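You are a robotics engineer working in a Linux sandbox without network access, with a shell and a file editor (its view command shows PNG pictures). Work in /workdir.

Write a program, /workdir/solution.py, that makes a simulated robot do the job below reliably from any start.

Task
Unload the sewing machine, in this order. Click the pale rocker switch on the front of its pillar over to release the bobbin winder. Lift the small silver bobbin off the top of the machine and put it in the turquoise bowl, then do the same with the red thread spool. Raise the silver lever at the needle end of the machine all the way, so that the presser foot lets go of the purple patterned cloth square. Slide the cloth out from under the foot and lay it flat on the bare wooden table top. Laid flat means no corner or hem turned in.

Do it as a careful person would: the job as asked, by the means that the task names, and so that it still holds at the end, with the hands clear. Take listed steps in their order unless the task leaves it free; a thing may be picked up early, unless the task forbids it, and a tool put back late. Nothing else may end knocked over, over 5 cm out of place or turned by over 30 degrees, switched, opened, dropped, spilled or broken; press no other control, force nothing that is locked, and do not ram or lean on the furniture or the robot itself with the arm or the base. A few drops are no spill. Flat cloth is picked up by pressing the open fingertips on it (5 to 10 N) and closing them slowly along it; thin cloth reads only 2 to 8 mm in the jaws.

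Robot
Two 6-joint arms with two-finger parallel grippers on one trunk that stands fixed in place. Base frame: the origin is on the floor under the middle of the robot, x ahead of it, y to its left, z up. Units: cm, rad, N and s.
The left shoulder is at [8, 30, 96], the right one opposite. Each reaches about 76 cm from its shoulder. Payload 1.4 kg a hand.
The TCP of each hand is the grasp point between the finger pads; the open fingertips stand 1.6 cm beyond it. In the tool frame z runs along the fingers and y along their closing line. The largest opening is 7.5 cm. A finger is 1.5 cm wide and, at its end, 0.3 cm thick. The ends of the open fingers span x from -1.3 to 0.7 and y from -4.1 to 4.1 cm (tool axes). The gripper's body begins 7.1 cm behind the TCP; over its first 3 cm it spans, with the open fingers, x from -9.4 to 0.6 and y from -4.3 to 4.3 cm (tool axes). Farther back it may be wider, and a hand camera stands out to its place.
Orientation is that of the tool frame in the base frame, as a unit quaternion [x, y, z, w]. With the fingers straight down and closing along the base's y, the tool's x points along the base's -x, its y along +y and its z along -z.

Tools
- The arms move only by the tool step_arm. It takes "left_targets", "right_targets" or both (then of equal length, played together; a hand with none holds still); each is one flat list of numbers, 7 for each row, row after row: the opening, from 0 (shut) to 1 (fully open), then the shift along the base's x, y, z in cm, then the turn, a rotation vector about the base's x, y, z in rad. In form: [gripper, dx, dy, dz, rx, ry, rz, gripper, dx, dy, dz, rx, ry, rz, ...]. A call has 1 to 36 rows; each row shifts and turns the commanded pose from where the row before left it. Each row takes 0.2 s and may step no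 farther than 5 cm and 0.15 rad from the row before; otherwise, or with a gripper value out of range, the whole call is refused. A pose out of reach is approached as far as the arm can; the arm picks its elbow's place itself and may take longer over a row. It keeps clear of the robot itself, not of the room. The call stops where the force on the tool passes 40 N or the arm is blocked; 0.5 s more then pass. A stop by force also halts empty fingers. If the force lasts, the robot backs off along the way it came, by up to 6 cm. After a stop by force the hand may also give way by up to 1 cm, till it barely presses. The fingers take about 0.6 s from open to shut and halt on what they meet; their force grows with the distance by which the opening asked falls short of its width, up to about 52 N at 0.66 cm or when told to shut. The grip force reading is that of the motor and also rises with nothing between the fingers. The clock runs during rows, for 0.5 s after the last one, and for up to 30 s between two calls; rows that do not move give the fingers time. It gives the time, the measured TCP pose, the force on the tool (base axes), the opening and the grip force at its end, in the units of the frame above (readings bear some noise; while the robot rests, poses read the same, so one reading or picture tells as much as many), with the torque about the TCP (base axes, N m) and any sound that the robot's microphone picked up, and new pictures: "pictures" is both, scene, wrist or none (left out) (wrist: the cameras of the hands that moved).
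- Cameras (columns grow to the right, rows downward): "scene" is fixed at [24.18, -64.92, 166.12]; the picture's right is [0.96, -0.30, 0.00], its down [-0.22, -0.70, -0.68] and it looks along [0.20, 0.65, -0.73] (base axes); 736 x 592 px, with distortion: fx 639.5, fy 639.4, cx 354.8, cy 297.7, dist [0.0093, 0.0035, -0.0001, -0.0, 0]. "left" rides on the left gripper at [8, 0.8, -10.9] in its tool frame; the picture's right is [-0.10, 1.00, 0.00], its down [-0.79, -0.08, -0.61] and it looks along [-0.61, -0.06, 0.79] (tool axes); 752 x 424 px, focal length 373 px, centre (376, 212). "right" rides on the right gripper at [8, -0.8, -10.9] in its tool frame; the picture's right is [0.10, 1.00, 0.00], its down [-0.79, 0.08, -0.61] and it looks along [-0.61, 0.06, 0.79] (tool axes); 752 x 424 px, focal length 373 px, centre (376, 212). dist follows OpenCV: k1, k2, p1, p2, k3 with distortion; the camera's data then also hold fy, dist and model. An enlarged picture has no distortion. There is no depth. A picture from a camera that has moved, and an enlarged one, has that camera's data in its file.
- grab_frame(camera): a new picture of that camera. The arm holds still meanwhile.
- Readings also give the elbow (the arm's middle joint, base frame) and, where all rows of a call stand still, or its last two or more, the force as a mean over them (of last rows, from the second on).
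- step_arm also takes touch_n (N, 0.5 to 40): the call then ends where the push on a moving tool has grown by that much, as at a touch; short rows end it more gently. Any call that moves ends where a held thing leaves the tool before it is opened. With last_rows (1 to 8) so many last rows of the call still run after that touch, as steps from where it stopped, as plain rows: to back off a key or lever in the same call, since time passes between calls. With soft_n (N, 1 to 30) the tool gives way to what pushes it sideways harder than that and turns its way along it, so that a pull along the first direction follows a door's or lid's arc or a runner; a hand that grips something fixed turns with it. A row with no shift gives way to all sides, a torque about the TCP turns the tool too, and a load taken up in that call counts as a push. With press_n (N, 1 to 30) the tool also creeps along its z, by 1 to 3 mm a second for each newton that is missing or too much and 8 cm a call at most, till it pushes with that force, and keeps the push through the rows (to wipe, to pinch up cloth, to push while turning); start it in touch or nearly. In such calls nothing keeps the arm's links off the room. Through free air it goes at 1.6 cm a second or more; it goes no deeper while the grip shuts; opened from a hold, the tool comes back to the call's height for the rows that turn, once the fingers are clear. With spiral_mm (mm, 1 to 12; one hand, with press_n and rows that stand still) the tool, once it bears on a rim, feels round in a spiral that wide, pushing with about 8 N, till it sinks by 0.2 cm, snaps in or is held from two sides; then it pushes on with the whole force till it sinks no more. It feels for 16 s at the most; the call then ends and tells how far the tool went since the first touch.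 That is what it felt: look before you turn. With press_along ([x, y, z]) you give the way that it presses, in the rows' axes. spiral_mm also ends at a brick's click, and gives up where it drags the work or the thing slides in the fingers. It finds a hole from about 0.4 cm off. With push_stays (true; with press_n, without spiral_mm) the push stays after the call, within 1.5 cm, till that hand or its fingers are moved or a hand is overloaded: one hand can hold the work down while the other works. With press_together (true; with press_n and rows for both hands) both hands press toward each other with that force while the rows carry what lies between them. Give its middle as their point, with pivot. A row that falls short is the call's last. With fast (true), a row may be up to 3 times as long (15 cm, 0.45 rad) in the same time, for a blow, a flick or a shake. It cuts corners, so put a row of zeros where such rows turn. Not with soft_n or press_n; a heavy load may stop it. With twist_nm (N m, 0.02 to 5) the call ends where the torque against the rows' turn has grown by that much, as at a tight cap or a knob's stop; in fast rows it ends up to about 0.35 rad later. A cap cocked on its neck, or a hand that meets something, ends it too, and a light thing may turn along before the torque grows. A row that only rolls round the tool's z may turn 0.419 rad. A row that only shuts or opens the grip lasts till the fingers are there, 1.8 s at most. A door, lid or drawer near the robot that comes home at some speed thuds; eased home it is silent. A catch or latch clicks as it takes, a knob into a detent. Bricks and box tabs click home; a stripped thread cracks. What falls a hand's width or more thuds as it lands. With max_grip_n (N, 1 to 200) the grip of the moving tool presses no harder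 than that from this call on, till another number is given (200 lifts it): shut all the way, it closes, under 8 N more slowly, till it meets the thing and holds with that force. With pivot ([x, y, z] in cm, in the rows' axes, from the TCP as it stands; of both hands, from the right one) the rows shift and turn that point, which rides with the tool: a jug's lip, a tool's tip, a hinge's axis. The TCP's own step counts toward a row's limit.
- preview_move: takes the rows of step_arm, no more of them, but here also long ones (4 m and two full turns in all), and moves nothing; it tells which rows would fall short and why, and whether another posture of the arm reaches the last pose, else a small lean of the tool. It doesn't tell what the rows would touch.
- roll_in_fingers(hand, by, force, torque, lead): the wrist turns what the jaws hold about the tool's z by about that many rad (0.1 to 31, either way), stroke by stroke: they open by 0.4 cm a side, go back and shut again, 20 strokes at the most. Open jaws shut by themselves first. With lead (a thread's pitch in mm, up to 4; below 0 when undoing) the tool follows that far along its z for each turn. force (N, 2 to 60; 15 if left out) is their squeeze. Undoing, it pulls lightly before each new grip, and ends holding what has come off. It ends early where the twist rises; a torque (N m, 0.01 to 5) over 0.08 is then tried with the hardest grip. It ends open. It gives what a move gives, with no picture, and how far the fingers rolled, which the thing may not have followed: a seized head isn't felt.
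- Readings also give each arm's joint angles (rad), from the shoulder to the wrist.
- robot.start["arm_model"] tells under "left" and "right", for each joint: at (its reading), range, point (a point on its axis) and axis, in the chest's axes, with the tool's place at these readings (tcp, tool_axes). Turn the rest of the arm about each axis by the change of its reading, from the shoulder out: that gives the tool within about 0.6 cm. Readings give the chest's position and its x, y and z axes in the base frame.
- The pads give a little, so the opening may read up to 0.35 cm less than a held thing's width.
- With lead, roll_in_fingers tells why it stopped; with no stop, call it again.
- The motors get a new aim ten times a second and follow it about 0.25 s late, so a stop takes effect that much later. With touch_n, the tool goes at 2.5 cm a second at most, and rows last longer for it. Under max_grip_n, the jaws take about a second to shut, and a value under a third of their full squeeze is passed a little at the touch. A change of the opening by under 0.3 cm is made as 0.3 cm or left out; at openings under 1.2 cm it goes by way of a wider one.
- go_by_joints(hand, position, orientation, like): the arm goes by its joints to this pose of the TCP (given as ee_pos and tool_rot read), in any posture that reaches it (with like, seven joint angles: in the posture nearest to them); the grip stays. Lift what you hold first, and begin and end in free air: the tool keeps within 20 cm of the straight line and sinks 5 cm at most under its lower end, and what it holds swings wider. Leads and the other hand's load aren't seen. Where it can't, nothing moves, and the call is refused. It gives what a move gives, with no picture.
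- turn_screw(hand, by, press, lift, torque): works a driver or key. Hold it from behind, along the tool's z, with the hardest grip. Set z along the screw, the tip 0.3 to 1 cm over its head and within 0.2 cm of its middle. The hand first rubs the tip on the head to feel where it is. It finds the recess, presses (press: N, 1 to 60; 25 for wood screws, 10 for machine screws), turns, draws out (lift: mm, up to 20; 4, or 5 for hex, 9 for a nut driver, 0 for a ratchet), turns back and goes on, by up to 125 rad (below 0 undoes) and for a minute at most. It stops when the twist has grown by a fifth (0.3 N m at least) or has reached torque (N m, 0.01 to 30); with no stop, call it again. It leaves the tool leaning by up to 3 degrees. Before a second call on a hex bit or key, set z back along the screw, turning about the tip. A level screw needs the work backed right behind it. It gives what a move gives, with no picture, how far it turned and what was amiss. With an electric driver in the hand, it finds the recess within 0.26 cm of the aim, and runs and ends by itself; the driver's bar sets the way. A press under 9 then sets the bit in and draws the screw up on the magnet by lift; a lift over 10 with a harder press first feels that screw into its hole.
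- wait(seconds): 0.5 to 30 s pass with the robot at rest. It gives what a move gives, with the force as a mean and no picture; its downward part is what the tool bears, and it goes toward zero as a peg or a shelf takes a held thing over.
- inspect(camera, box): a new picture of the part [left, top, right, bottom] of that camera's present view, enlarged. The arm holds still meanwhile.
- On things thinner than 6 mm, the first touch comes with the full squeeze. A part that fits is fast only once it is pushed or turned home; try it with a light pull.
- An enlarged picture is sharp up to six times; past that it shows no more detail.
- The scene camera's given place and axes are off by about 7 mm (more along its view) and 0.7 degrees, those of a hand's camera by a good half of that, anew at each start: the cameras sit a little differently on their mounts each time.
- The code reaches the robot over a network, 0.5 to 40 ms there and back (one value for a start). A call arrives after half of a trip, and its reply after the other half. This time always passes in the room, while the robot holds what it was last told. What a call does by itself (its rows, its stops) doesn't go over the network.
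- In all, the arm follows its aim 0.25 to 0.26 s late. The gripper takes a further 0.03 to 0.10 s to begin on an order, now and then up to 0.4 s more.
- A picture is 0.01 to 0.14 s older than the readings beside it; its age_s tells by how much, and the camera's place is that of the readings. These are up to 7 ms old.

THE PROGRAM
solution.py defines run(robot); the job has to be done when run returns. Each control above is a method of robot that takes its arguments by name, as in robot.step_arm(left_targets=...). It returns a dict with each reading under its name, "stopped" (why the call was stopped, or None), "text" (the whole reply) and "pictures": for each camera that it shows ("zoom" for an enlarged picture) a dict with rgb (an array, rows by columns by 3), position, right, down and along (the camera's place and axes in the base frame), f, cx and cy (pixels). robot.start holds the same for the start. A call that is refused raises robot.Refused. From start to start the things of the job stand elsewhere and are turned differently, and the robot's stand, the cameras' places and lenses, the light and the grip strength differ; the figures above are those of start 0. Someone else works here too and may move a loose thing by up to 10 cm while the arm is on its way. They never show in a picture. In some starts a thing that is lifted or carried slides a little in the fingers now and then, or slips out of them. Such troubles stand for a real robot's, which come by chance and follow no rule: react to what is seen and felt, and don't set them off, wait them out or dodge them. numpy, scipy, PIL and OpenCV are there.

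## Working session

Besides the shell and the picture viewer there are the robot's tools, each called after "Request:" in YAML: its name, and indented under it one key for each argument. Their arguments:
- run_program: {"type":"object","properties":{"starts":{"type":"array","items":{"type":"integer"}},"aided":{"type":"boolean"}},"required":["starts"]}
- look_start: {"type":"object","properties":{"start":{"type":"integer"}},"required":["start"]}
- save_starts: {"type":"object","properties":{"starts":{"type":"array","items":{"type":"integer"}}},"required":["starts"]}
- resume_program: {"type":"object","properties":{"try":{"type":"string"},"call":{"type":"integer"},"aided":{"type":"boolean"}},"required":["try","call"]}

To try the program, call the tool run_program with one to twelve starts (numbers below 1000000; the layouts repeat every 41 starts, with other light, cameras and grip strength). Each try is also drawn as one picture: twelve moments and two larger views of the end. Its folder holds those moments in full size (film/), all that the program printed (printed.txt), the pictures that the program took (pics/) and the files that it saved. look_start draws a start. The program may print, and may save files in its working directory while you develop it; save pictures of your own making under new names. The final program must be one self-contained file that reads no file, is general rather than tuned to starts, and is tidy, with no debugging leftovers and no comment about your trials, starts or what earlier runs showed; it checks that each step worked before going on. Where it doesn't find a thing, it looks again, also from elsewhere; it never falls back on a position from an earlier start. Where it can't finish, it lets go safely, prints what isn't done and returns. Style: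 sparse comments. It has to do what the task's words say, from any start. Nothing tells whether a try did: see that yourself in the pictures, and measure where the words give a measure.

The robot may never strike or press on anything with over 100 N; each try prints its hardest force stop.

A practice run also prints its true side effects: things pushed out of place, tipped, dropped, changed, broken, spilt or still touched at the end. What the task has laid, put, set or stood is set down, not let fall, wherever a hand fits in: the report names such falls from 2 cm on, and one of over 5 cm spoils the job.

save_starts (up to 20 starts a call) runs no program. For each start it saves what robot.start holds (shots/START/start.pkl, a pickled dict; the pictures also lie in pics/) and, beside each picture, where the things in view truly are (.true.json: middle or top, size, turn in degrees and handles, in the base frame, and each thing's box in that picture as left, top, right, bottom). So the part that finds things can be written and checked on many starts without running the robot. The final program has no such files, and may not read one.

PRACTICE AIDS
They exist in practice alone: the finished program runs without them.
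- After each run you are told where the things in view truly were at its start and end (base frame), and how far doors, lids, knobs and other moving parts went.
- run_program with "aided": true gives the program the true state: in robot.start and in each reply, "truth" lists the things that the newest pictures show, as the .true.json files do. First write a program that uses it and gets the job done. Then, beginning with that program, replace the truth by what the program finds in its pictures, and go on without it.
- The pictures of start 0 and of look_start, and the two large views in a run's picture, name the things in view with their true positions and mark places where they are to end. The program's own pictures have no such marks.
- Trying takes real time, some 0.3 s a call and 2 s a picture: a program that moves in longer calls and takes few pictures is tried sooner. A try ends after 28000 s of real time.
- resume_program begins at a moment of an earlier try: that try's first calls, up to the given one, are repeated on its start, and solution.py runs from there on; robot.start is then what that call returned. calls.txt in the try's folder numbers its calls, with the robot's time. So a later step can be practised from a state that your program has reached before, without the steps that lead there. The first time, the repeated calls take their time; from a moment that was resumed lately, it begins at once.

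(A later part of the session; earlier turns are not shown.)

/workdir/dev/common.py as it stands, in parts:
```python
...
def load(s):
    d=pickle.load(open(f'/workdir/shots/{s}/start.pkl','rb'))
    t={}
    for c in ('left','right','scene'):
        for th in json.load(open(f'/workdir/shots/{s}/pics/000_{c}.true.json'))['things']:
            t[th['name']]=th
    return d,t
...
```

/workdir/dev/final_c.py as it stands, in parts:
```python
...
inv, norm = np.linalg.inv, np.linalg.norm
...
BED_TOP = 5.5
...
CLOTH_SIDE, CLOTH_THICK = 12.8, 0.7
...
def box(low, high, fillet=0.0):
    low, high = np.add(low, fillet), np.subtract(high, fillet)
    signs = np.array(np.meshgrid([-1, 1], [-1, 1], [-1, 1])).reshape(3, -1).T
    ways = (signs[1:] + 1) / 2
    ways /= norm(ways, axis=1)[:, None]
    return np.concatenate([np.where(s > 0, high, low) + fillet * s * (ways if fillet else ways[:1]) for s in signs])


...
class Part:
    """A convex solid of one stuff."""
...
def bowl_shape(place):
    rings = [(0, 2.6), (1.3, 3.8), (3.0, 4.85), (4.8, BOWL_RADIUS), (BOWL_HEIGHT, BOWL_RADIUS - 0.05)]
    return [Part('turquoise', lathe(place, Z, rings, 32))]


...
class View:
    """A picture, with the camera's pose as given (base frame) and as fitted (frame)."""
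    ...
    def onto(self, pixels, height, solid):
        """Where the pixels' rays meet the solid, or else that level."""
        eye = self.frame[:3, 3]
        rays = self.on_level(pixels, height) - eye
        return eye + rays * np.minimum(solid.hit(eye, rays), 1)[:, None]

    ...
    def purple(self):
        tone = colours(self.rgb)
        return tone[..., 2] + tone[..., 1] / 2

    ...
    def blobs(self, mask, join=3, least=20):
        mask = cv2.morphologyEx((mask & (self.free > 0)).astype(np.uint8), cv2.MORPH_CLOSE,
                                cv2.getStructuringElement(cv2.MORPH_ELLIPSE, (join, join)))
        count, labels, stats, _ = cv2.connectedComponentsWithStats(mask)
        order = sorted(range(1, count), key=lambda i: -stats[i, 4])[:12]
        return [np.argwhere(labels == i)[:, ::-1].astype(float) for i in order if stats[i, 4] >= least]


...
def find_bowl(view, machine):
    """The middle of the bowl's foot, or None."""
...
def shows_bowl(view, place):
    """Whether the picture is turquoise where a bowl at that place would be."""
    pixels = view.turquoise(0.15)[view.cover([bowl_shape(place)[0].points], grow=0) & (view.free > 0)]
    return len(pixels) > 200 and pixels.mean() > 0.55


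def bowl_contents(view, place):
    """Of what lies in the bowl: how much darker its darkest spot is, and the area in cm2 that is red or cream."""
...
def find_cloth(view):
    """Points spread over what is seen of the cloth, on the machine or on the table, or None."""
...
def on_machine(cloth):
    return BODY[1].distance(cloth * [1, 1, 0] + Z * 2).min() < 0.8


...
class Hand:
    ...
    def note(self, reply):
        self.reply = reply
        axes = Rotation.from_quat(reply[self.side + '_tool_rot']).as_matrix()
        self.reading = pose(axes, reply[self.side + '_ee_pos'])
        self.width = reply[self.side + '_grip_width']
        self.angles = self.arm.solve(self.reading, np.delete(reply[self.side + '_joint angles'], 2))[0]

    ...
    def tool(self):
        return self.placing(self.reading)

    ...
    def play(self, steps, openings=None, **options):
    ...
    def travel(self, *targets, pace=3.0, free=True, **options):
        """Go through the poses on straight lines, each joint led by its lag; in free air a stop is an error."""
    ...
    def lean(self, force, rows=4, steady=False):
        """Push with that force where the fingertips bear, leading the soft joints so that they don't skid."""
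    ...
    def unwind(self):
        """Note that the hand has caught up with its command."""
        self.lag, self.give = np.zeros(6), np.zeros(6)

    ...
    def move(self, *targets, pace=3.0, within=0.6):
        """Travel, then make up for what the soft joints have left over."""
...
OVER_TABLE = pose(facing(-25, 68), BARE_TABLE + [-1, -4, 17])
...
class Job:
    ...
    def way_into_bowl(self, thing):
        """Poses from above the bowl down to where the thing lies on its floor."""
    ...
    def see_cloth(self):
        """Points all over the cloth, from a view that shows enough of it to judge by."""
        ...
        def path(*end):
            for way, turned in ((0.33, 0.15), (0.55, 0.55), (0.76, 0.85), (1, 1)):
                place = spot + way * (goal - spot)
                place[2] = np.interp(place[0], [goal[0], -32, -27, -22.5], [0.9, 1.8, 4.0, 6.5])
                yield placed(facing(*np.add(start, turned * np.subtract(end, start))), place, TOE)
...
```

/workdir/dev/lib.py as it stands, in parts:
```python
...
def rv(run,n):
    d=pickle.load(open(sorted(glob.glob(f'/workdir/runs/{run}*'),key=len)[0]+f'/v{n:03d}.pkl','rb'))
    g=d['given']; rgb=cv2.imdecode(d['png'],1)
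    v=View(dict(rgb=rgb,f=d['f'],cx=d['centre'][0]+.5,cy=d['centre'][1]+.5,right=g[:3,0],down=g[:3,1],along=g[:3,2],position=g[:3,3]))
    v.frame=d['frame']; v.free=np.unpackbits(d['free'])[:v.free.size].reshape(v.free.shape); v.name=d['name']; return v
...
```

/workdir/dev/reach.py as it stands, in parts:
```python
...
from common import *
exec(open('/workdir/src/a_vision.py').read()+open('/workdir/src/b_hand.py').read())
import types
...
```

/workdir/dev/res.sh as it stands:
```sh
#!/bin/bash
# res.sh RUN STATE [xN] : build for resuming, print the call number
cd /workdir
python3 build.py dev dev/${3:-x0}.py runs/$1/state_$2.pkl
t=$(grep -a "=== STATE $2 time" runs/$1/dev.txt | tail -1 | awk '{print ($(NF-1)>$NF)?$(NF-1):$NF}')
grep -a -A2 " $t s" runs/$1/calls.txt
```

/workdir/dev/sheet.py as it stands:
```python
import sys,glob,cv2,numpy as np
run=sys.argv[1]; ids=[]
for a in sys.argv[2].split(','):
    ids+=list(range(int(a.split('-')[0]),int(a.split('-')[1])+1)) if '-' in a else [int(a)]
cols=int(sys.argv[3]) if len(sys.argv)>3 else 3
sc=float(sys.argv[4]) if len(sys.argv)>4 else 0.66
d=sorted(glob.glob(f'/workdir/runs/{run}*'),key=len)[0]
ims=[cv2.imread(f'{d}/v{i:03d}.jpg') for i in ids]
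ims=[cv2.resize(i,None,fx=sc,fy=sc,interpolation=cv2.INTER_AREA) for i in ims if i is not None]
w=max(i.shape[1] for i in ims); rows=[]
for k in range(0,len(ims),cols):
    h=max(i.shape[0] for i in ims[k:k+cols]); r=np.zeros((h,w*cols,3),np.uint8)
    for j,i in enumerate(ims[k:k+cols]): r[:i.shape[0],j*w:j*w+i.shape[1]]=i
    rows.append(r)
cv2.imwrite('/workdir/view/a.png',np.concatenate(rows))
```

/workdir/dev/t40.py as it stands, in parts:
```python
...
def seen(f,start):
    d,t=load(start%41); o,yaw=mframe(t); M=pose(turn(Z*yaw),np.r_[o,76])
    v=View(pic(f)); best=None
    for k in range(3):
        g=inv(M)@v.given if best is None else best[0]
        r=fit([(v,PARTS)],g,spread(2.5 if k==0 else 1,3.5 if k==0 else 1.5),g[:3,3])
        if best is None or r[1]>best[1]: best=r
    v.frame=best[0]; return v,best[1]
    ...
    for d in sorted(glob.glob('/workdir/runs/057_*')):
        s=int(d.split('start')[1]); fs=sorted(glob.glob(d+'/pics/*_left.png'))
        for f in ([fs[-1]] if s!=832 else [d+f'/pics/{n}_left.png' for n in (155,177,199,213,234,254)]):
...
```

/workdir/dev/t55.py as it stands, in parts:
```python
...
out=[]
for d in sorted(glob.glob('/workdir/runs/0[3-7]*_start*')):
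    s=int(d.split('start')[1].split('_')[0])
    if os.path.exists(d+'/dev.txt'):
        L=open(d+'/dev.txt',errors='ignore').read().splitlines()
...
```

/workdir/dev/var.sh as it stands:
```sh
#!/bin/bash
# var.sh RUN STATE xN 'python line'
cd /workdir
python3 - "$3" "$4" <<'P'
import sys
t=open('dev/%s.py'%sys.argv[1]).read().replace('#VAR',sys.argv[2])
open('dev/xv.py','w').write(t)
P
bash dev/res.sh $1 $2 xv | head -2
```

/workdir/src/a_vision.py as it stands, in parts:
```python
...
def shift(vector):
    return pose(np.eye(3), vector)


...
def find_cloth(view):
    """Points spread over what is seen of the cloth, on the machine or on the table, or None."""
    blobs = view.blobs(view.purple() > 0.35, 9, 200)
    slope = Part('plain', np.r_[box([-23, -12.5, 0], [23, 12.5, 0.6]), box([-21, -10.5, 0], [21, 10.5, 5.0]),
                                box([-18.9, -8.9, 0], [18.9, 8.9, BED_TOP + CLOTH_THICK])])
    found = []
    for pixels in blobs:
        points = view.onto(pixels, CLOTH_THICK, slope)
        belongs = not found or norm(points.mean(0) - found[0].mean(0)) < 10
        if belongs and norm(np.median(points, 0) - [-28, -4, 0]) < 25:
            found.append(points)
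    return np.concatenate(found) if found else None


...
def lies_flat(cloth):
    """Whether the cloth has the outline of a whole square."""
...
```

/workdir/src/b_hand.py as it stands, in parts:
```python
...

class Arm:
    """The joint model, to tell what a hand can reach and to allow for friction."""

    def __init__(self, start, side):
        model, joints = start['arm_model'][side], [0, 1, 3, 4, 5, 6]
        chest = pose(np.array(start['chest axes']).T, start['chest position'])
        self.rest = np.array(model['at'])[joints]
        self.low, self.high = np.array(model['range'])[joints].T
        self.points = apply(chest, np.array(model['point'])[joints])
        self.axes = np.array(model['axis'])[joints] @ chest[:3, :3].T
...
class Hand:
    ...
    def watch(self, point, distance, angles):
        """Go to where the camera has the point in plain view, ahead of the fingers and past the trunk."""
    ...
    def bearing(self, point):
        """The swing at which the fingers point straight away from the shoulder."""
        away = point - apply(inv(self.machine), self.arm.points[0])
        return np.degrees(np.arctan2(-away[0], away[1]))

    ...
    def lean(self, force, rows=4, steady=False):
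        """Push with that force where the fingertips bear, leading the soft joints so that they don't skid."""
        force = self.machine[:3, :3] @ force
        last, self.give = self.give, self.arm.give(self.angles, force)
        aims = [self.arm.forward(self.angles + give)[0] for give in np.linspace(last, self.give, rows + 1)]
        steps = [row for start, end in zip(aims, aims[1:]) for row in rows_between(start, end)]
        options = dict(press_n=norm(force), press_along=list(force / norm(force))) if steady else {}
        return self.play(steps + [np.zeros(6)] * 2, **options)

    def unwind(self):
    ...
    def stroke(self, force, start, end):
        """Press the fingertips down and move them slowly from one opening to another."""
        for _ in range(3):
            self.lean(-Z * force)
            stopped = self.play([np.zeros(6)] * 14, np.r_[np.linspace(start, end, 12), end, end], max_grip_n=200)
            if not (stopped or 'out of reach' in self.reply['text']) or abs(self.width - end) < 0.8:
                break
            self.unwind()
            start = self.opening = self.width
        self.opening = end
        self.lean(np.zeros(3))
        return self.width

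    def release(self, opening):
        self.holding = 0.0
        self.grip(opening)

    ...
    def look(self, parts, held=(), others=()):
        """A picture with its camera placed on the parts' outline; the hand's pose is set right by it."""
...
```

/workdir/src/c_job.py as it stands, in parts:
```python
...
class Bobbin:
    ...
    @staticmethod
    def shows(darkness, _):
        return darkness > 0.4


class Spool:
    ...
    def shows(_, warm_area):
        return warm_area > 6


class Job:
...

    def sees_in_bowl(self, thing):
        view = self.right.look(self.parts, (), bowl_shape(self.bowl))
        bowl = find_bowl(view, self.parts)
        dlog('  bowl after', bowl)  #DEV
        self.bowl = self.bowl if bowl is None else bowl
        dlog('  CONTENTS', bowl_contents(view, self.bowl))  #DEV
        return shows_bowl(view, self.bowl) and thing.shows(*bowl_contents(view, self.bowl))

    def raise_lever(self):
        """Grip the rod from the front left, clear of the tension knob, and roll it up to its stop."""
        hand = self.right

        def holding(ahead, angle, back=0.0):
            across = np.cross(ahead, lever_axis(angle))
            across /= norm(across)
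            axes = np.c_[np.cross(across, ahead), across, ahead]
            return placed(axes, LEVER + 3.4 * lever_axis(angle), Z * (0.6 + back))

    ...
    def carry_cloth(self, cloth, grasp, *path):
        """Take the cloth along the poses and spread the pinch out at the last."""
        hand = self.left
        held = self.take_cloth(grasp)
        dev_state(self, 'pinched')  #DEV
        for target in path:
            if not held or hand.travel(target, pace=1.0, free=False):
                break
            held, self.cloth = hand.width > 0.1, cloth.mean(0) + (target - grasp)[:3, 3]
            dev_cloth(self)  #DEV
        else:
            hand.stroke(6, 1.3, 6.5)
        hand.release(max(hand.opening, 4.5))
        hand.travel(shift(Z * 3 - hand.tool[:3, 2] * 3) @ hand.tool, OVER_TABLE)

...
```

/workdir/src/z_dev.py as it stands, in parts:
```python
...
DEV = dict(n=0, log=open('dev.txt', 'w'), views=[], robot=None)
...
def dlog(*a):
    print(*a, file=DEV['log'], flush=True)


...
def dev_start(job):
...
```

View /workdir/view/a.png

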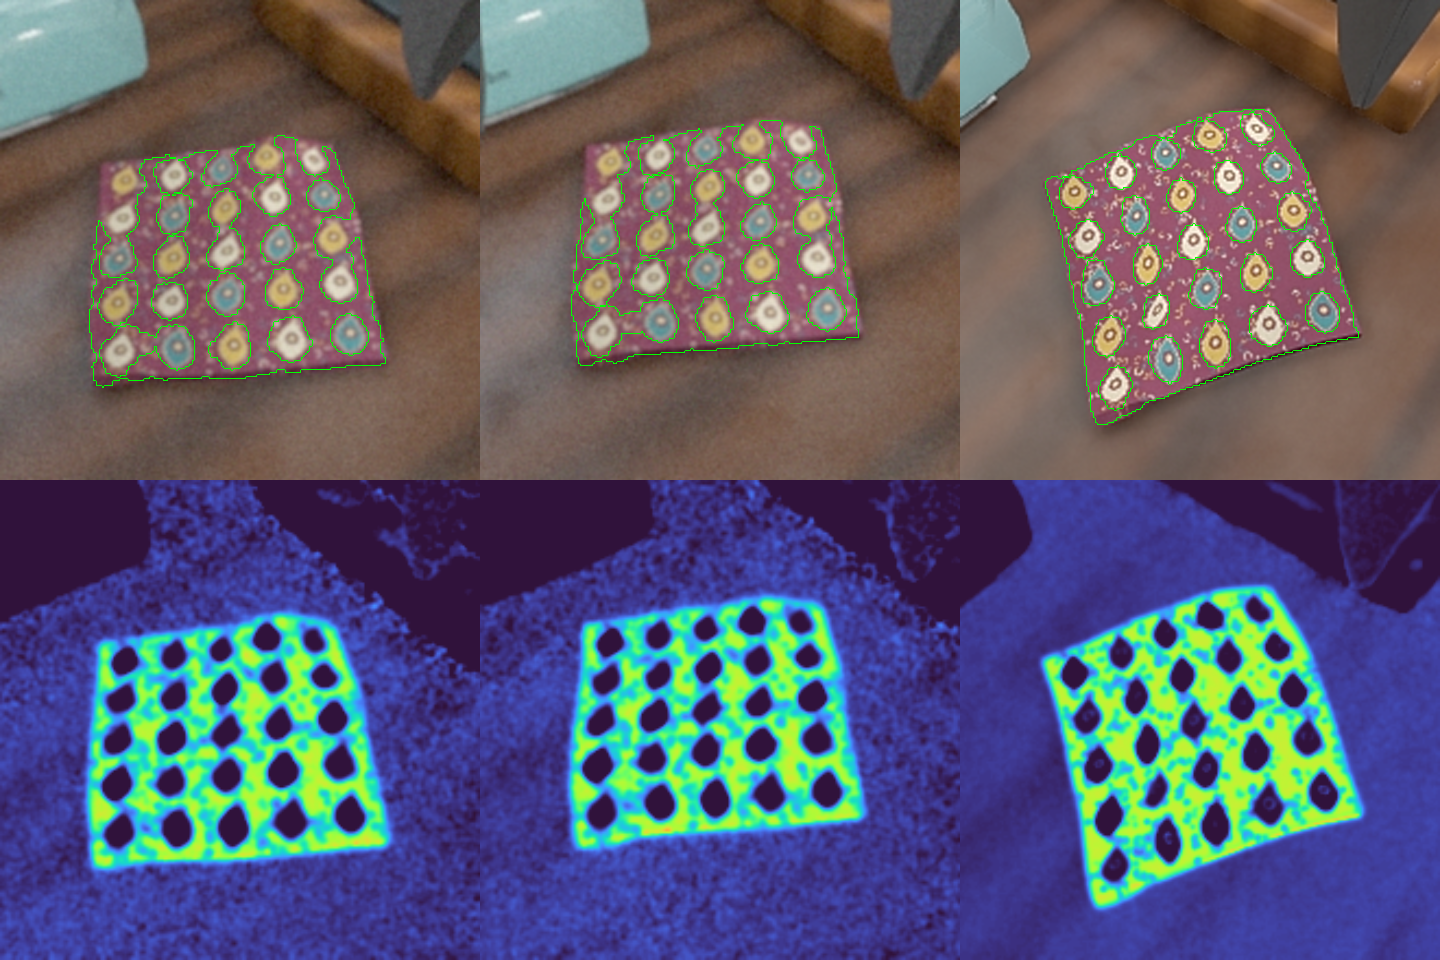

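```bash
cd /workdir/dev && cat > t58.py <<'E'
from t40 import *
import os
out=[]
def pack(name,v,c): out.append(dict(name=name,png=cv2.imencode('.png',v.raw)[1],f=v.f,centre=v.centre,given=v.given,frame=v.frame,free=np.packbits(v.free),on=on_machine(c)))
for d in sorted(glob.glob('/workdir/runs/0[3-7]*_start*')):
    s=int(d.split('start')[1].split('_')[0])
    if os.path.exists(d+'/dev.txt'):
        for f in sorted(glob.glob(d+'/v*.pkl')):
            n=int(f[-7:-4])
            try: v=rv(d[14:],n)
            except Exception as e: continue
            if v.name!='cloth': continue
            c=find_cloth(v)
            if c is not None: pack(d[14:].replace('_start',':')+' v%d'%n,v,c)
    else:
        fs=sorted(glob.glob(d+'/pics/*_left.png'))
        if len(fs)<8: continue
        ns=[int(f[-12:-9]) for f in fs]
        for k,(f,n,b) in enumerate(zip(fs[2:],ns[2:],ns[1:])):
            if n-b<12 and k!=3: continue
            try: v,q=seen(f,s)
            except Exception as e: continue
            c=find_cloth(v)
            if c is not None and q>0.4: pack(d[14:].replace('_start',':')+' p%d'%n,v,c)
pickle.dump(out,open('cloths3.pkl','wb')); print(len(out),sum(x['on'] for x in out))
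E
python3 t58.py; cat > t59.py <<'E'
from t40 import *
data=pickle.load(open('cloths3.pkl','rb'))
def view(d):
    g=d['given']; v=View(dict(rgb=cv2.imdecode(d['png'],1),f=d['f'],cx=d['centre'][0]+.5,cy=d['centre'][1]+.5,right=g[:3,0],down=g[:3,1],along=g[:3,2],position=g[:3,3]))
    v.frame=d['frame']; v.free=np.unpackbits(d['free'])[:v.free.size].reshape(v.free.shape); return v
slope = Part('plain', np.r_[box([-23, -12.5, 0], [23, 12.5, 0.6]), box([-21, -10.5, 0], [21, 10.5, 5.0]), box([-18.9, -8.9, 0], [18.9, 8.9, BED_TOP + CLOTH_THICK])])
def fc(view,mask,join,least):
    found=[]
    for pixels in view.blobs(mask,join,least):
        points = view.onto(pixels, CLOTH_THICK, slope)
        belongs = not found or norm(points.mean(0) - found[0].mean(0)) < 10
        if belongs and norm(np.median(points, 0) - [-28, -4, 0]) < 25: found.append(points)
    return np.concatenate(found) if found else None
def diag(c):
    hull=c[ConvexHull(c[:,:2]).vertices,:2]; a=np.radians(np.arange(180))
    w=np.ptp(hull@[np.cos(a),np.sin(a)],axis=0).reshape(2,90); return np.sort(w[:,w.sum(0).argmax()])
if __name__=='__main__':
    VAR=[(0.35,9),(0.35,13),(0.31,9),(0.31,13),(0.28,9),(0.28,13),(0.25,9)]
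    R=[]
    for d in data:
        v=view(d); p=v.purple(); R.append([diag(fc(v,p>t,j,200)) for t,j in VAR])
    R=np.array(R); pickle.dump(R,open('R.pkl','wb'))
    on=np.array([d['on'] for d in data]); late=np.array([d['name'][:3] in ('054','057','064','066','067','069','071','072') for d in data])
    for k,var in enumerate(VAR):
        print(var,'machine',np.percentile(R[on&late,k,0],[0,5,50,95,100]),np.percentile(R[on&late,k,1],[0,5,50,95,100]),'table',np.percentile(R[~on&late,k,0],[5,10,15,25,50,95,100]),np.percentile(R[~on&late,k,1],[50,95,100]))
    for i in np.argsort(-np.abs(R[:,5]-R[:,0]).max(1))[:14]: print(data[i]['name'],data[i]['on'],R[i,:,0],R[i,:,1])
E
python3 t59.py
```

```text
261 99
(0.35, 9) machine [16.85 17.17 17.3  17.39 17.46] [17.29 17.62 18.06 18.34 18.49] table [15.59 16.02 16.17 16.41 16.97 17.24 17.3 ] [17.67 18.18 18.26]
(0.35, 13) machine [16.85 17.17 17.3  17.39 17.46] [17.29 17.62 18.06 18.34 18.49] table [15.78 16.11 16.27 16.44 16.98 17.24 17.3 ] [17.67 18.2  18.27]
(0.31, 9) machine [16.94 17.24 17.37 17.48 17.54] [17.45 17.83 18.22 18.5  18.54] table [15.83 16.2  16.31 16.5  17.06 17.35 17.38] [17.77 18.29 18.44]
(0.31, 13) machine [16.94 17.24 17.37 17.48 17.54] [17.45 17.83 18.23 18.5  18.54] table [15.83 16.2  16.31 16.5  17.06 17.35 17.38] [17.77 18.36 18.44]
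(0.28, 9) machine [16.97 17.29 17.41 17.54 17.57] [17.51 17.89 18.33 18.57 18.66] table [15.83 16.24 16.4  16.56 17.11 17.39 17.44] [17.83 18.37 18.5 ]
(0.28, 13) machine [16.97 17.29 17.41 17.54 17.57] [17.51 17.89 18.33 18.57 18.66] table [15.83 16.23 16.4  16.56 17.11 17.39 17.44] [17.83 18.41 18.66]
(0.25, 9) machine [17.01 17.33 17.46 17.58 17.62] [17.52 17.92 18.48 18.69 18.74] table [15.94 16.26 16.43 16.61 17.16 17.43 17.53] [17.9  18.43 18.53]
072:555557 v47 False [15.54 16.97 17.01 17.01 17.1  17.1  17.15] [17.6  17.63 17.76 17.76 17.82 17.82 17.9 ]
048:106 v24 False [14.24 14.1  14.13 14.13 14.15 14.15 14.29] [14.27 15.57 15.66 15.66 15.82 15.82 15.8 ]
071:555557 p165 False [15.8  17.12 17.2  17.2  17.22 17.22 17.34] [17.34 17.37 17.5  17.5  17.58 17.58 17.7 ]
032:3 v76 False [10.44 10.44 10.52 11.64 11.66 11.66 11.6 ] [12.34 12.34 12.86 13.34 13.42 13.42 13.57]
048:106 v36 False [12.78 13.79 13.91 13.91 13.91 13.91 13.93] [14.01 14.2  14.37 14.37 14.37 14.37 14.46]
032:10 v48 False [15.37 15.32 15.43 15.43 15.43 15.43 15.56] [17.14 17.99 18.15 18.15 18.18 18.18 18.27]
072:555557 v42 True [17.23 17.23 17.36 17.36 17.38 17.38 17.42] [17.58 17.58 17.89 18.4  18.41 18.41 18.45]
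032:9 v48 False [12.21 12.77 12.87 12.87 12.97 12.97 12.97] [15.73 15.5  15.57 15.57 15.55 15.55 15.71]
032:9 v58 False [12.28 12.88 12.91 12.91 13.01 13.01 13.01] [16.6  16.53 16.71 16.71 16.79 16.79 16.85]
057:835 p135 True [17.31 17.31 17.4  17.4  17.4  17.4  17.48] [17.8  17.8  18.18 18.18 18.46 18.46 18.53]
069:629664 p140 True [17.3  17.3  17.39 17.39 17.45 17.45 17.51] [17.94 17.94 18.24 18.24 18.52 18.52 18.56]
069:880066 p130 True [17.26 17.26 17.37 17.37 17.45 17.45 17.48] [18.01 18.01 18.5  18.5  18.57 18.57 18.69]
069:931714 p131 True [17.23 17.23 17.27 17.27 17.27 17.27 17.44] [17.66 17.66 18.2  18.2  18.2  18.2  18.24]
071:555557 p142 True [17.25 17.25 17.36 17.36 17.4  17.4  17.46] [17.79 17.79 17.88 17.88 18.33 18.33 18.61]
```

```bash
cd /workdir && sed -i 's/view.blobs(view.purple() > 0.35, 9, 200)/view.blobs(view.purple() > 0.3, 13, 200)/' src/a_vision.py && grep -n "purple()" src/*.py && cat > dev/x22.py <<'E'
FORCE, LOWER, START, WIDE = 5, 0, 1.3, 6.5
#VAR
def run(robot):
    job = Job(robot)
    dev_start(job)
    hand = job.left
    hand.note(robot.start)
    hand.unwind()
    hand.lean(-Z * FORCE, steady=True)
    down = list(hand.machine[:3, :3] @ -Z)
    hand.play([np.zeros(6)] * 14, np.r_[np.linspace(START, WIDE, 12), WIDE, WIDE], max_grip_n=200, press_n=FORCE, press_along=down)
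    hand.opening = WIDE
    hand.unwind()
    hand.play([np.zeros(6)] * 3)
    hand.travel(shift(Z * 3 - hand.tool[:3, 2] * 3) @ hand.tool, OVER_TABLE)
    hand.shots = [0] * 4
    job.cloth = np.array([-32, -4, 0.7])
    lies_flat(job.see_cloth())
E
bash dev/var.sh 072_start250001 pinched x22 'FORCE=5'; grep -a -B1 -A1 " 177.2 s" runs/072_start250001/calls.txt; sed -n '/STATE pinched/,$p' runs/072_start7781/dev.txt | grep -a "^t" | cut -c1-150 | head -8
```

```text
src/a_vision.py:438:            'cloth': 1.5 * np.clip(cv2.GaussianBlur(view.purple(), (0, 0), 3) / 0.3 - 0.5, 0, 1)}
src/a_vision.py:525:    blobs = view.blobs(view.purple() > 0.3, 13, 200)
1521 lines
127 168.0 s step_arm
130 174.8 s step_arm
131 177.2 s step_arm
132 178.9 s step_arm
t159.0 l 10 d [-5.26  4.43  1.01] 10  -> [-22.95  -6.47   7.81] pitch 34 w 0.42 g 44.2 F [ 3.41 -0.95 -1.3 ] 
t161.1 l 8 d [-2.49  2.76 -2.65] 26  -> [-27.17  -6.36   5.7 ] pitch 58 w 0.42 g 43.8 F [-3.87 -1.53 -0.2 ] 
t163.0 l 7 d [-2.78  2.75 -2.35] 19  -> [-31.12  -6.57   3.78] pitch 76 w 0.4 g 42.8 F [-2.46 -1.51  0.7 ] 
t165.2 l 8 d [-4.11  3.53 -1.53] 10  -> [-35.85  -6.95   2.82] pitch 84 w 0.4 g 43.9 F [-1.12 -1.29  2.2 ] 
t166.9 l 6 d [-0.68  0.56 -0.67] 2  -> [-36.34  -7.08   2.25] pitch 86 w 0.4 g 43.6 F [-0.9  -1.64  3.5 ] 
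t170.4 l 14 d [0. 0. 0.] 0 {'max_grip_n': 200} -> [-37.38  -7.17   1.86] pitch 88 w 6.48 g 0.1 F [ 0.36 -0.49  0.1 ] 
t172.1 l 6 d [ 0.7  -0.57  0.61] 2  -> [-36.75  -7.07   2.14] pitch 87 w 6.48 g 0.1 F [ 2.83 -0.11 -2.4 ] 
t173.3 l 3 d [0. 0. 0.] 0  -> [-36.75  -7.07   2.14] pitch 87 w 6.48 g 0.2 F [ 1.  -0.7 -1. ] 
```

Request:
resume_program:
  try: "072_start250001"
  call: 131
  aided: true

```text
start 250001: the program ran to its end; ended at 189 s after 6 calls; force stops 0; side effects: none; picture: runs/073_start250001/film.png
truly, at the start (base frame, cm): bobbin winder clutch middle [62.8, -15.0, 95.0], turned to 16.0 degrees (shut 0.0, open 16.0); bobbin middle [66.8, -13.1, 101.2], turned -135.0 degrees; turquoise bowl middle [49.9, -24.5, 78.5], turned -140.0 degrees; red thread spool middle [61.5, -7.8, 102.4], turned -135.0 degrees; presser foot lever middle [46.3, 9.1, 90.3], turned to 50.0 degrees (shut 0.0, open 50.0); unsewn pot holder middle [48.2, 3.2, 81.8], its own corners [[38.8, 3.6, 81.9], [47.7, -5.6, 81.8], [57.2, 2.8, 81.8], [48.4, 12.0, 81.8]], 100% lying open; mending table top [33.2, 21.9, 76.0], turned -45.0 degrees; iron heat dial middle [37.8, 35.7, 83.9], turned to 0.0 degrees (shut 0.0, open 270.0); iron middle [36.8, 36.8, 83.6], turned -45.0 degrees; blue thread spool middle [63.6, -35.4, 78.2], turned -135.0 degrees; stitch length knob middle [62.4, -15.4, 89.0], turned to 0.0 degrees (shut 0.0, open 180.0); presser foot middle [49.2, 5.4, 83.7], slid to 1.2 (shut 0.0, open 1.2); iron cord middle [25.3, 59.9, 80.9]; thread tension knob middle [45.7, 2.6, 94.5], turned to 0.0 degrees (shut 0.0, open 240.0); sewing machine middle [58.0, -4.2, 88.7], turned -45.0 degrees; sewing machine flywheel middle [70.4, -16.6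, 96.5], turned to -0.0 degrees (shut 0.0, open 360.0)
truly, at the end (base frame, cm): bobbin winder clutch middle [62.8, -15.0, 95.1], turned to 0.0 degrees (shut 0.0, open 16.0); turquoise bowl middle [50.2, -24.6, 78.5], turned -140.0 degrees; red thread spool middle [50.1, -25.1, 78.9], turned -131.0 degrees; presser foot lever middle [45.8, 9.7, 92.0], turned to 0.0 degrees (shut 0.0, open 50.0); unsewn pot holder middle [30.6, 15.2, 76.4], its own corners [[23.3, 20.2, 76.7], [25.6, 7.9, 76.3], [37.8, 10.1, 76.3], [35.6, 22.3, 76.3]], 100% lying open; mending table top [33.2, 21.9, 76.0], turned -45.0 degrees; iron heat dial middle [37.8, 35.7, 83.9], turned to 0.0 degrees (shut 0.0, open 270.0); thread tension knob middle [45.7, 2.6, 94.5], turned to 0.0 degrees (shut 0.0, open 240.0); iron middle [36.8, 36.8, 83.6], turned -45.0 degrees; presser foot middle [49.2, 5.4, 84.9], slid to 0.0 (shut 0.0, open 1.2); creased tea towel middle [-5.4, 47.9, 77.5], its own corners [[-27.4, 51.4, 77.5], [-3.7, 27.7, 77.5], [14.7, 43.7, 77.5], [-9.1, 67.4, 77.5]], 100% lying open
truly, parts that move: bobbin winder clutch turns from 0 (shut) to 16 (open) degrees: 16 at the start, -0 to 16 on the way, 0 at the end; presser foot lever turns from 0 (shut) to 50 (open) degrees: 50 at the start, -0 to 50 on the way, 0 at the end; iron heat dial turns from 0 (shut) to 270 (open) degrees: 0 at the start, 0 to 0 on the way, 0 at the end; stitch length knob turns from 0 (shut) to 180 (open) degrees: 0 at the start, 0 to 0 on the way, 0 at the end; presser foot slides from 0 (shut) to 12 (open) mm: 12 at the start, 0 to 12 on the way, 0 at the end; thread tension knob turns from 0 (shut) to 240 (open) degrees: 0 at the start, 0 to 0 on the way, 0 at the end; sewing machine flywheel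 turns from 0 (shut) to 360 (open) degrees: -0 at the start, -0 to -0 on the way, -0 at the end; thread drawer slides from 0 (shut) to 328 (open) mm: 0 at the start, 0 to 0 on the way, 0 at the end
```

```bash
cd /workdir && cut -c1-200 runs/$(ls runs | tail -1)/dev.txt | grep -av "err \["
```

```text
t178.9 l 6 d [-0.51  0.42 -0.54] 1 {'press_n': 5.0, 'press_along': [0.0, 0.0, -1.0]} -> [-35.91  -6.99   2.14] pitch 85 w 0.4 g 43.7 F [-0.05 -1.49  6.4 ] 
t182.7 l 14 d [0. 0. 0.] 0 {'max_grip_n': 200, 'press_n': 5, 'press_along': [0.0, 0.0, -1.0]} -> [-36.55  -7.08   1.54] pitch 86 w 6.45 g 0.0 F [ 0.78 -0.34  8.9 ] 
t183.8 l 3 d [0. 0. 0.] 0  -> [-36.54  -7.09   1.54] pitch 86 w 6.45 g 0.0 F [ 0.99 -0.13  9.1 ] 
t187.1 l 14 d [ 0.22 -4.71 15.86] 53  -> [-33.6  -10.09  16.07] pitch 69 w 6.51 g 0.0 F [ 0.56  0.72 -2.  ] 
  chose 0.22 [-45  75]
t189.1 l 7 d [-9.95  4.42  7.75] 22  -> [-43.46 -13.76  23.94] pitch 75 w 7.5 g 0.1 F [ 0.41  0.71 -2.4 ] 
  look v1 q 0.94 moved [-0.14  0.32  0.07] joints [ 0.1  0.4 -0.4  2.6  2.3  1.7] at [-43.65 -13.38  24.06]
  WHOLE True
  CLOTH [[-41.8, -7.3, 0.7], [-31.8, -14.2, 0.7], [-24.6, -4.1, 0.7], [-34.7, 2.8, 0.7]] sides [12.31 12.22 12.5  12.27] spot [-37.83  -6.48   0.7 ]
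  FLAT 12.221896584859108 0.926986802620367 1.1103608913152399
```

```bash
cd /workdir && cp -r src src_old5 && git diff --stat 2>/dev/null; python3 - <<'E'
import re
p='src/b_hand.py'; t=open(p).read()
t=t.replace('''        options = dict(press_n=norm(force), press_along=list(force / norm(force))) if steady else {}
        return self.play(steps + [np.zeros(6)] * 2, **options)
''','''        return self.play(steps + [np.zeros(6)] * 2, **(pressing(force) if steady else {}))
''')
t=t.replace('''class Arm:
''','''def pressing(force):
    return dict(press_n=norm(force), press_along=list(force / norm(force)))


class Arm:
''')
t=t.replace('''        """Press the fingertips down and move them slowly from one opening to another."""
        for _ in range(3):
            self.lean(-Z * force)
            stopped = self.play([np.zeros(6)] * 14, np.r_[np.linspace(start, end, 12), end, end], max_grip_n=200)
''','''        """Press the fingertips down and move them slowly from one opening to another; they follow a fold down."""
        spreading = end > start
        for _ in range(3):
            self.lean(-Z * force, steady=spreading)
            stopped = self.play([np.zeros(6)] * 14, np.r_[np.linspace(start, end, 12), end, end], max_grip_n=200,
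                                **(pressing(-Z * force) if spreading else {}))
''')
open(p,'w').write(t)
p='src/c_job.py'; t=open(p).read()
t=t.replace("hand.stroke(6, 1.3, 6.5)","hand.stroke(5, 1.3, 6.5)")
t=t.replace('''    def shows(darkness, _):
        return darkness > 0.4
''','''    def shows(darkness, warm_area):
        return darkness > 0.4 or warm_area > 1.5
''')
old=t[t.index("    def sees_in_bowl"):t.index("    def raise_lever")]
new='''    def sees_in_bowl(self, thing):
        """Look into the bowl from here and then more steeply, since its near wall hides part of the floor."""
        hand = self.right
        for steeply in (False, True):
            if steeply:
                swing = hand.bearing(self.bowl)
                hand.watch(self.bowl, 27, [(swing, pitch) for pitch in (100, 90, 80)])
            view = hand.look(self.parts, (), bowl_shape(self.bowl))
            bowl = find_bowl(view, self.parts)
            dlog('  bowl after', bowl)  #DEV
            self.bowl = self.bowl if bowl is None else bowl
            dlog('  CONTENTS', bowl_contents(view, self.bowl))  #DEV
            if shows_bowl(view, self.bowl) and thing.shows(*bowl_contents(view, self.bowl)):
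                return True
        return False

'''
t=t.replace(old,new)
open(p,'w').write(t)
E
cat > dev/x23.py <<'E'
def run(robot):
    job = Job(robot)
    dev_start(job)
    hand = job.left
    hand.note(robot.start)
    hand.stroke(5, 1.3, 6.5)
    hand.release(max(hand.opening, 4.5))
    hand.travel(shift(Z * 3 - hand.tool[:3, 2] * 3) @ hand.tool, OVER_TABLE)
    hand.shots = [0] * 4
    job.cloth = np.array([-32, -4, 0.7])
    lies_flat(job.see_cloth())
E
bash dev/res.sh 072_start555557 pinched x23; grep -a " 164.6 s" runs/072_start555557/calls.txt
```

```text
1527 lines
119 155.7 s step_arm
120 158.2 s step_arm
121 160.4 s step_arm
123 164.6 s step_arm
```

Request:
resume_program:
  try: "072_start555557"
  call: 123
  aided: true

```text
start 555557: the program ran to its end; ended at 178 s after 7 calls; force stops 0; side effects: none; picture: runs/074_start555557/film.png
truly, at the start (base frame, cm): bobbin winder clutch middle [69.9, -15.0, 95.0], turned to 16.0 degrees (shut 0.0, open 16.0); bobbin middle [73.9, -13.1, 101.2], turned -135.0 degrees; turquoise bowl middle [59.3, -26.2, 78.5], turned -69.0 degrees; red thread spool middle [68.6, -7.8, 102.4], turned -135.0 degrees; presser foot lever middle [53.4, 9.1, 90.3], turned to 50.0 degrees (shut 0.0, open 50.0); unsewn pot holder middle [55.2, 3.2, 81.8], its own corners [[45.9, 3.6, 81.9], [54.7, -5.6, 81.8], [64.3, 2.8, 81.8], [55.5, 12.0, 81.8]], 100% lying open; mending table top [40.3, 21.9, 76.0], turned -45.0 degrees; iron heat dial middle [44.9, 35.7, 83.9], turned to 0.0 degrees (shut 0.0, open 270.0); iron middle [43.8, 36.8, 83.6], turned -45.0 degrees; presser foot middle [56.3, 5.4, 83.7], slid to 1.2 (shut 0.0, open 1.2); thread tension knob middle [52.8, 2.6, 94.5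], turned to 0.0 degrees (shut 0.0, open 240.0); iron cord middle [32.4, 59.9, 80.9]; blue thread spool middle [70.7, -35.4, 78.2], turned -135.0 degrees; stitch length knob middle [69.4, -15.4, 89.0], turned to 0.0 degrees (shut 0.0, open 180.0); sewing machine middle [65.1, -4.2, 88.7], turned -45.0 degrees; thread drawer middle [69.6, -23.8, 62.8], slid to 0.0 (shut 0.0, open 32.8)
truly, at the end (base frame, cm): bobbin winder clutch middle [69.9, -15.0, 95.1], turned to 0.0 degrees (shut 0.0, open 16.0); bobbin middle [61.2, -25.8, 77.4], turned -84.0 degrees; turquoise bowl middle [59.3, -26.2, 78.5], turned -68.0 degrees; red thread spool middle [59.1, -26.2, 78.9], turned -143.0 degrees; presser foot lever middle [52.8, 9.7, 92.0], turned to 0.0 degrees (shut 0.0, open 50.0); unsewn pot holder middle [38.0, 15.6, 76.4], its own corners [[29.8, 18.8, 76.6], [34.6, 7.5, 76.3], [46.1, 12.2, 76.3], [41.3, 23.7, 76.3]], 100% lying open; mending table top [40.3, 21.9, 76.0], turned -45.0 degrees; thread tension knob middle [52.8, 2.6, 94.5], turned to 0.0 degrees (shut 0.0, open 240.0); iron heat dial middle [44.9, 35.7, 83.9], turned to 0.0 degrees (shut 0.0, open 270.0); presser foot middle [56.3, 5.4, 84.9], slid to 0.0 (shut 0.0, open 1.2); iron middle [43.8, 36.8, 83.6], turned -45.0 degrees
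truly, parts that move: bobbin winder clutch turns from 0 (shut) to 16 (open) degrees: 16 at the start, -0 to 16 on the way, 0 at the end; presser foot lever turns from 0 (shut) to 50 (open) degrees: 50 at the start, -0 to 50 on the way, 0 at the end; iron heat dial turns from 0 (shut) to 270 (open) degrees: 0 at the start, 0 to 0 on the way, 0 at the end; presser foot slides from 0 (shut) to 12 (open) mm: 12 at the start, -0 to 12 on the way, 0 at the end; thread tension knob turns from 0 (shut) to 240 (open) degrees: 0 at the start, 0 to 0 on the way, 0 at the end; stitch length knob turns from 0 (shut) to 180 (open) degrees: 0 at the start, 0 to 0 on the way, 0 at the end; thread drawer slides from 0 (shut) to 328 (open) mm: 0 at the start, 0 to 0 on the way, 0 at the end; sewing machine flywheel turns from 0 (shut) to 360 (open) degrees: -0 at the start, -0 to -0 on the way, 0 at the end
```

```bash
cd /workdir && cut -c1-200 runs/$(ls runs | tail -1)/dev.txt | grep -av "err \["; sed -n 50,66p runs/071_start999983/calls.txt | tr '\n' ';'
```

```text
t166.4 l 6 d [-2.    0.97 -1.37] 5 {'press_n': 5.0, 'press_along': [0.0, 0.0, -1.0]} -> [-37.32  -6.95   1.65] pitch 59 w 0.35 g 36.9 F [-1.35 -1.05 10.3 ] 
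t170.1 l 14 d [0. 0. 0.] 0 {'max_grip_n': 200, 'press_n': 5.0, 'press_along': [-0.0, -0.0, -1.0]} -> [-36.93  -6.65   1.59] pitch 58 w 6.51 g 0.1 F [-3.55 -1.1   9.7 ] 
t171.8 l 6 d [ 2.04 -0.96  1.34] 5  -> [-36.61  -6.55   1.77] pitch 57 w 6.55 g 0.1 F [-1.42 -0.27  3.6 ] 
t172.9 l 3 d [0. 0. 0.] 0  -> [-36.61  -6.55   1.76] pitch 57 w 6.55 g 0.2 F [-1.56 -0.13  2.8 ] 
t176.0 l 13 d [ 0.77 -5.46 15.58] 51  -> [-32.59 -10.03  17.18] pitch 68 w 6.55 g 0.0 F [-3.46  0.81 -1.7 ] 
  chose 0.28 [-30  75]
t177.8 l 6 d [-9.57  0.35  6.61] 9  -> [-39.55 -16.43  23.28] pitch 75 w 7.49 g 0.0 F [-0.13  0.85 -0.9 ] 
  look v1 q 0.93 moved [-0.06  0.1  -0.03] joints [0.1 0.  0.2 1.6 0.4 1.4] at [-39.64 -16.3   23.27]
  WHOLE True
  CLOTH [[-41.0, -8.8, 0.7], [-30.2, -13.3, 0.7], [-25.1, -2.2, 0.7], [-36.4, 2.9, 0.7]] sides [12.55 11.77 12.26 12.36] spot [-37.41  -7.17   0.7 ]
  FLAT 11.77269180161549 0.9131213759583741 1.110944342297352
50 65.6 s step_arm;51 65.7 s grab_frame;52 67.6 s step_arm;53 67.6 s grab_frame;54 70.8 s step_arm;55 70.8 s grab_frame;56 73.1 s step_arm;57 73.1 s grab_frame;58 78.3 s step_arm;59 78.3 s grab_frame;60 80.0 s step_arm;61 81.1 s step_arm;62 81.1 s grab_frame;63 82.6 s step_arm;64 83.7 s step_arm;65 84.8 s step_arm;66 84.9 s grab_frame;
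```

```bash
cd /workdir && ls runs | tail -3 && diff -r src_old5 src; python3 - <<'E'
import glob
calls=[l.split() for l in open('runs/071_start999983/calls.txt') if 'grab' in l]
pics=[f for f in sorted(glob.glob('runs/071_start999983/pics/*.png')) if '/000_' not in f]
print(len(calls),len(pics))
for c,p in list(zip(calls,pics))[12:24]: print(c,p[-14:])
E
ls runs/072_start999983 | grep state
```

```text
072_start999983
073_start250001
074_start555557
diff -r src_old5/b_hand.py src/b_hand.py
38a39,42
> def pressing(force):
>     return dict(press_n=norm(force), press_along=list(force / norm(force)))
> 
> 
229,230c233
<         options = dict(press_n=norm(force), press_along=list(force / norm(force))) if steady else {}
<         return self.play(steps + [np.zeros(6)] * 2, **options)
---
>         return self.play(steps + [np.zeros(6)] * 2, **(pressing(force) if steady else {}))
275c278,279
<         """Press the fingertips down and move them slowly from one opening to another."""
---
>         """Press the fingertips down and move them slowly from one opening to another; they follow a fold down."""
>         spreading = end > start
277,278c281,283
<             self.lean(-Z * force)
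<             stopped = self.play([np.zeros(6)] * 14, np.r_[np.linspace(start, end, 12), end, end], max_grip_n=200)
---
>             self.lean(-Z * force, steady=spreading)
>             stopped = self.play([np.zeros(6)] * 14, np.r_[np.linspace(start, end, 12), end, end], max_grip_n=200,
>                                 **(pressing(-Z * force) if spreading else {}))
diff -r src_old5/c_job.py src/c_job.py
17,18c17,18
<     def shows(darkness, _):
<         return darkness > 0.4
---
>     def shows(darkness, warm_area):
>         return darkness > 0.4 or warm_area > 1.5
233,238c233,246
<         view = self.right.look(self.parts, (), bowl_shape(self.bowl))
<         bowl = find_bowl(view, self.parts)
<         dlog('  bowl after', bowl)  #DEV
<         self.bowl = self.bowl if bowl is None else bowl
<         dlog('  CONTENTS', bowl_contents(view, self.bowl))  #DEV
<         return shows_bowl(view, self.bowl) and thing.shows(*bowl_contents(view, self.bowl))
---
>         """Look into the bowl from here and then more steeply, since its near wall hides part of the floor."""
>         hand = self.right
>         for steeply in (False, True):
>             if steeply:
>                 swing = hand.bearing(self.bowl)
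>                 hand.watch(self.bowl, 27, [(swing, pitch) for pitch in (100, 90, 80)])
>             view = hand.look(self.parts, (), bowl_shape(self.bowl))
>             bowl = find_bowl(view, self.parts)
>             dlog('  bowl after', bowl)  #DEV
>             self.bowl = self.bowl if bowl is None else bowl
>             dlog('  CONTENTS', bowl_contents(view, self.bowl))  #DEV
>             if shows_bowl(view, self.bowl) and thing.shows(*bowl_contents(view, self.bowl)):
>                 return True
>         return False
351c359
<             hand.stroke(6, 1.3, 6.5)
---
>             hand.stroke(5, 1.3, 6.5)
51 51
['32', '43.5', 's', 'grab_frame'] /038_right.png
['34', '44.9', 's', 'grab_frame'] /041_right.png
['36', '46.2', 's', 'grab_frame'] /043_right.png
['42', '56.7', 's', 'grab_frame'] /051_right.png
['44', '58.6', 's', 'grab_frame'] /053_right.png
['46', '60.5', 's', 'grab_frame'] /055_right.png
['49', '63.9', 's', 'grab_frame'] /059_right.png
['51', '65.7', 's', 'grab_frame'] /061_right.png
['53', '67.6', 's', 'grab_frame'] /064_right.png
['55', '70.8', 's', 'grab_frame'] /066_right.png
['57', '73.1', 's', 'grab_frame'] /069_right.png
['59', '78.3', 's', 'grab_frame'] /072_right.png
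state_1.pkl
state_2.pkl
state_3.pkl
state_4.pkl
state_5.pkl
state_6.pkl
state_7.pkl
state_gripped.pkl
state_gripped6.pkl
state_lever gripped.pkl
state_pinched.pkl
```

```bash
cd /workdir && cat > dev/x24.py <<'E'
GONE = False
#VAR
def run(robot):
    job = Job(robot)
    dev_start(job)
    hand = job.right
    hand.note(robot.start)
    hand.unwind()
    hand.opening = 3.2
    if GONE:
        job.on_top.discard('bobbin')
    else:
        hand.move(shift([0, -6, 2]) @ hand.tool, within=1.5)
    hand.move(job.way_into_bowl(Bobbin)[0], within=1.5)
    class Never(Bobbin):
        shows = staticmethod(lambda a, b: False)
    job.sees_in_bowl(Never)
E
bash dev/var.sh 072_start999983 3 x24 'GONE=True'
```

```text
1533 lines
26 38.0 s step_arm
```

Request:
resume_program:
  try: "071_start999983"
  call: 48
  aided: true

```text
start 999983: the program ran to its end; ended at 68 s after 4 calls; force stops 0; side effects: none; picture: runs/075_start999983/film.png
truly, at the start (base frame, cm): bobbin winder clutch middle [76.9, -22.1, 95.0], turned to 16.0 degrees (shut 0.0, open 16.0); bobbin middle [81.0, -20.2, 101.2], turned -135.0 degrees; turquoise bowl middle [65.3, -34.6, 78.5], turned 52.0 degrees; red thread spool middle [75.7, -14.8, 102.4], turned -135.0 degrees; presser foot lever middle [60.4, 2.1, 90.3], turned to 50.0 degrees (shut 0.0, open 50.0); unsewn pot holder middle [62.3, -3.8, 81.8], its own corners [[52.9, -3.5, 81.9], [61.8, -12.7, 81.8], [71.4, -4.3, 81.8], [62.5, 5.0, 81.8]], 100% lying open; mending table top [47.4, 14.8, 76.0], turned -45.0 degrees; iron heat dial middle [52.0, 28.6, 83.9], turned to 0.0 degrees (shut 0.0, open 270.0); iron middle [50.9, 29.7, 83.6], turned -45.0 degrees; iron cord middle [39.4, 52.8, 80.9]; iron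 plug middle [41.6, 60.0, 99.0], turned -45.0 degrees; thread tension knob middle [59.9, -4.5, 94.5], turned to 0.0 degrees (shut 0.0, open 240.0); creased tea towel middle [8.7, 40.8, 77.5], its own corners [[-13.3, 44.4, 77.5], [10.4, 20.7, 77.5], [28.8, 36.6, 77.5], [5.0, 60.4, 77.5]], 100% lying open; table ironing board middle [8.5, 41.0, 76.7], turned -45.0 degrees; presser foot middle [63.4, -1.7, 83.7], slid to 1.2 (shut 0.0, open 1.2); stitch length knob middle [76.5, -22.5, 89.0], turned to 0.0 degrees (shut 0.0, open 180.0)
truly, at the end (base frame, cm): bobbin winder clutch middle [76.9, -22.1, 95.1], turned to 0.0 degrees (shut 0.0, open 16.0); bobbin middle [65.4, -34.7, 77.0], turned -163.0 degrees; turquoise bowl middle [65.8, -34.7, 78.5], turned 54.0 degrees; red thread spool middle [75.7, -14.8, 102.4], turned -135.0 degrees; presser foot lever middle [60.4, 2.1, 90.3], turned to 50.0 degrees (shut 0.0, open 50.0); unsewn pot holder middle [62.3, -3.8, 81.8], its own corners [[52.9, -3.5, 81.9], [61.8, -12.7, 81.8], [71.4, -4.3, 81.8], [62.5, 5.0, 81.8]], 100% lying open; mending table top [47.4, 14.8, 76.0], turned -45.0 degrees; blue thread spool middle [77.8, -42.4, 78.2], turned -135.0 degrees; sewing machine middle [72.1, -11.3, 88.7], turned -45.0 degrees; sewing machine flywheel middle [84.5, -23.7, 96.5], turned to -0.0 degrees (shut 0.0, open 360.0); iron plug middle [41.6, 60.0, 99.0], turned -45.0 degrees; thread tension knob middle [59.9, -4.5, 94.5], turned to 0.0 degrees (shut 0.0, open 240.0); sewing machine crank middle [89.1, -28.3, 91.2], turned to -0.0 degrees (shut 0.0, open 360.0); thread drawer middle [76.7, -30.8, 62.8], slid to 0.0 (shut 0.0, open 32.8); iron cord middle [39.4, 52.8, 80.9]; presser foot middle [63.4, -1.7,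 83.7], slid to 1.2 (shut 0.0, open 1.2)
truly, parts that move: bobbin winder clutch turns from 0 (shut) to 16 (open) degrees: 16 at the start, -0 to 16 on the way, 0 at the end; presser foot lever turns from 0 (shut) to 50 (open) degrees: 50 at the start, 50 to 50 on the way, 50 at the end; iron heat dial turns from 0 (shut) to 270 (open) degrees: 0 at the start, 0 to 0 on the way, 0 at the end; thread tension knob turns from 0 (shut) to 240 (open) degrees: 0 at the start, 0 to 0 on the way, 0 at the end; presser foot slides from 0 (shut) to 12 (open) mm: 12 at the start, 12 to 12 on the way, 12 at the end; stitch length knob turns from 0 (shut) to 180 (open) degrees: 0 at the start, 0 to 0 on the way, 0 at the end; sewing machine flywheel turns from 0 (shut) to 360 (open) degrees: -0 at the start, -0 to -0 on the way, -0 at the end; sewing machine crank turns from 0 (shut) to 360 (open) degrees: -0 at the start, -0 to -0 on the way, -0 at the end
```

```bash
cd /workdir && R=$(ls runs | tail -1); cut -c1-200 runs/$R/dev.txt | grep -av "err \["; python3 dev/sheet.py $R 1-2 2 1
```

```text
  chose 0.34 [-48.4  50. ]
t65.5 r 5 d [0.99 0.15 1.18] 12  -> [  9.91 -23.11  11.54] pitch 49 w 3.15 g 0.1 F [ 4.8  5.1 -0.6] 
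  look v1 q 0.82 moved [-0.09 -0.01 -0.09] joints [ 0.2 -0.   0.7  1.2  0.8  3.6] at [  9.84 -23.09  11.47]
  bowl after [ 12.14 -21.1    0.  ]
  CONTENTS (np.float64(0.253195484336407), np.float64(1.1255625042960729))
  turquoise 0.9409765492239719
  chose 0.26 [-48.4  70. ]
t67.6 r 6 d [-4.89 -0.58 -0.05] 22  -> [  6.72 -26.68  12.88] pitch 70 w 3.15 g 0.0 F [-5.65 -3.97 -0.5 ] 
  look v2 q 0.83 moved [-0.02  0.12  0.1 ] joints [ 0.2 -0.1  0.8  1.2  0.8  3.5] at [  6.73 -26.55  13.  ]
  bowl after [ 12.1  -21.15   0.  ]
  CONTENTS (np.float64(0.4477090661966165), np.float64(2.378200390466349))
  turquoise 0.925141057603989
```

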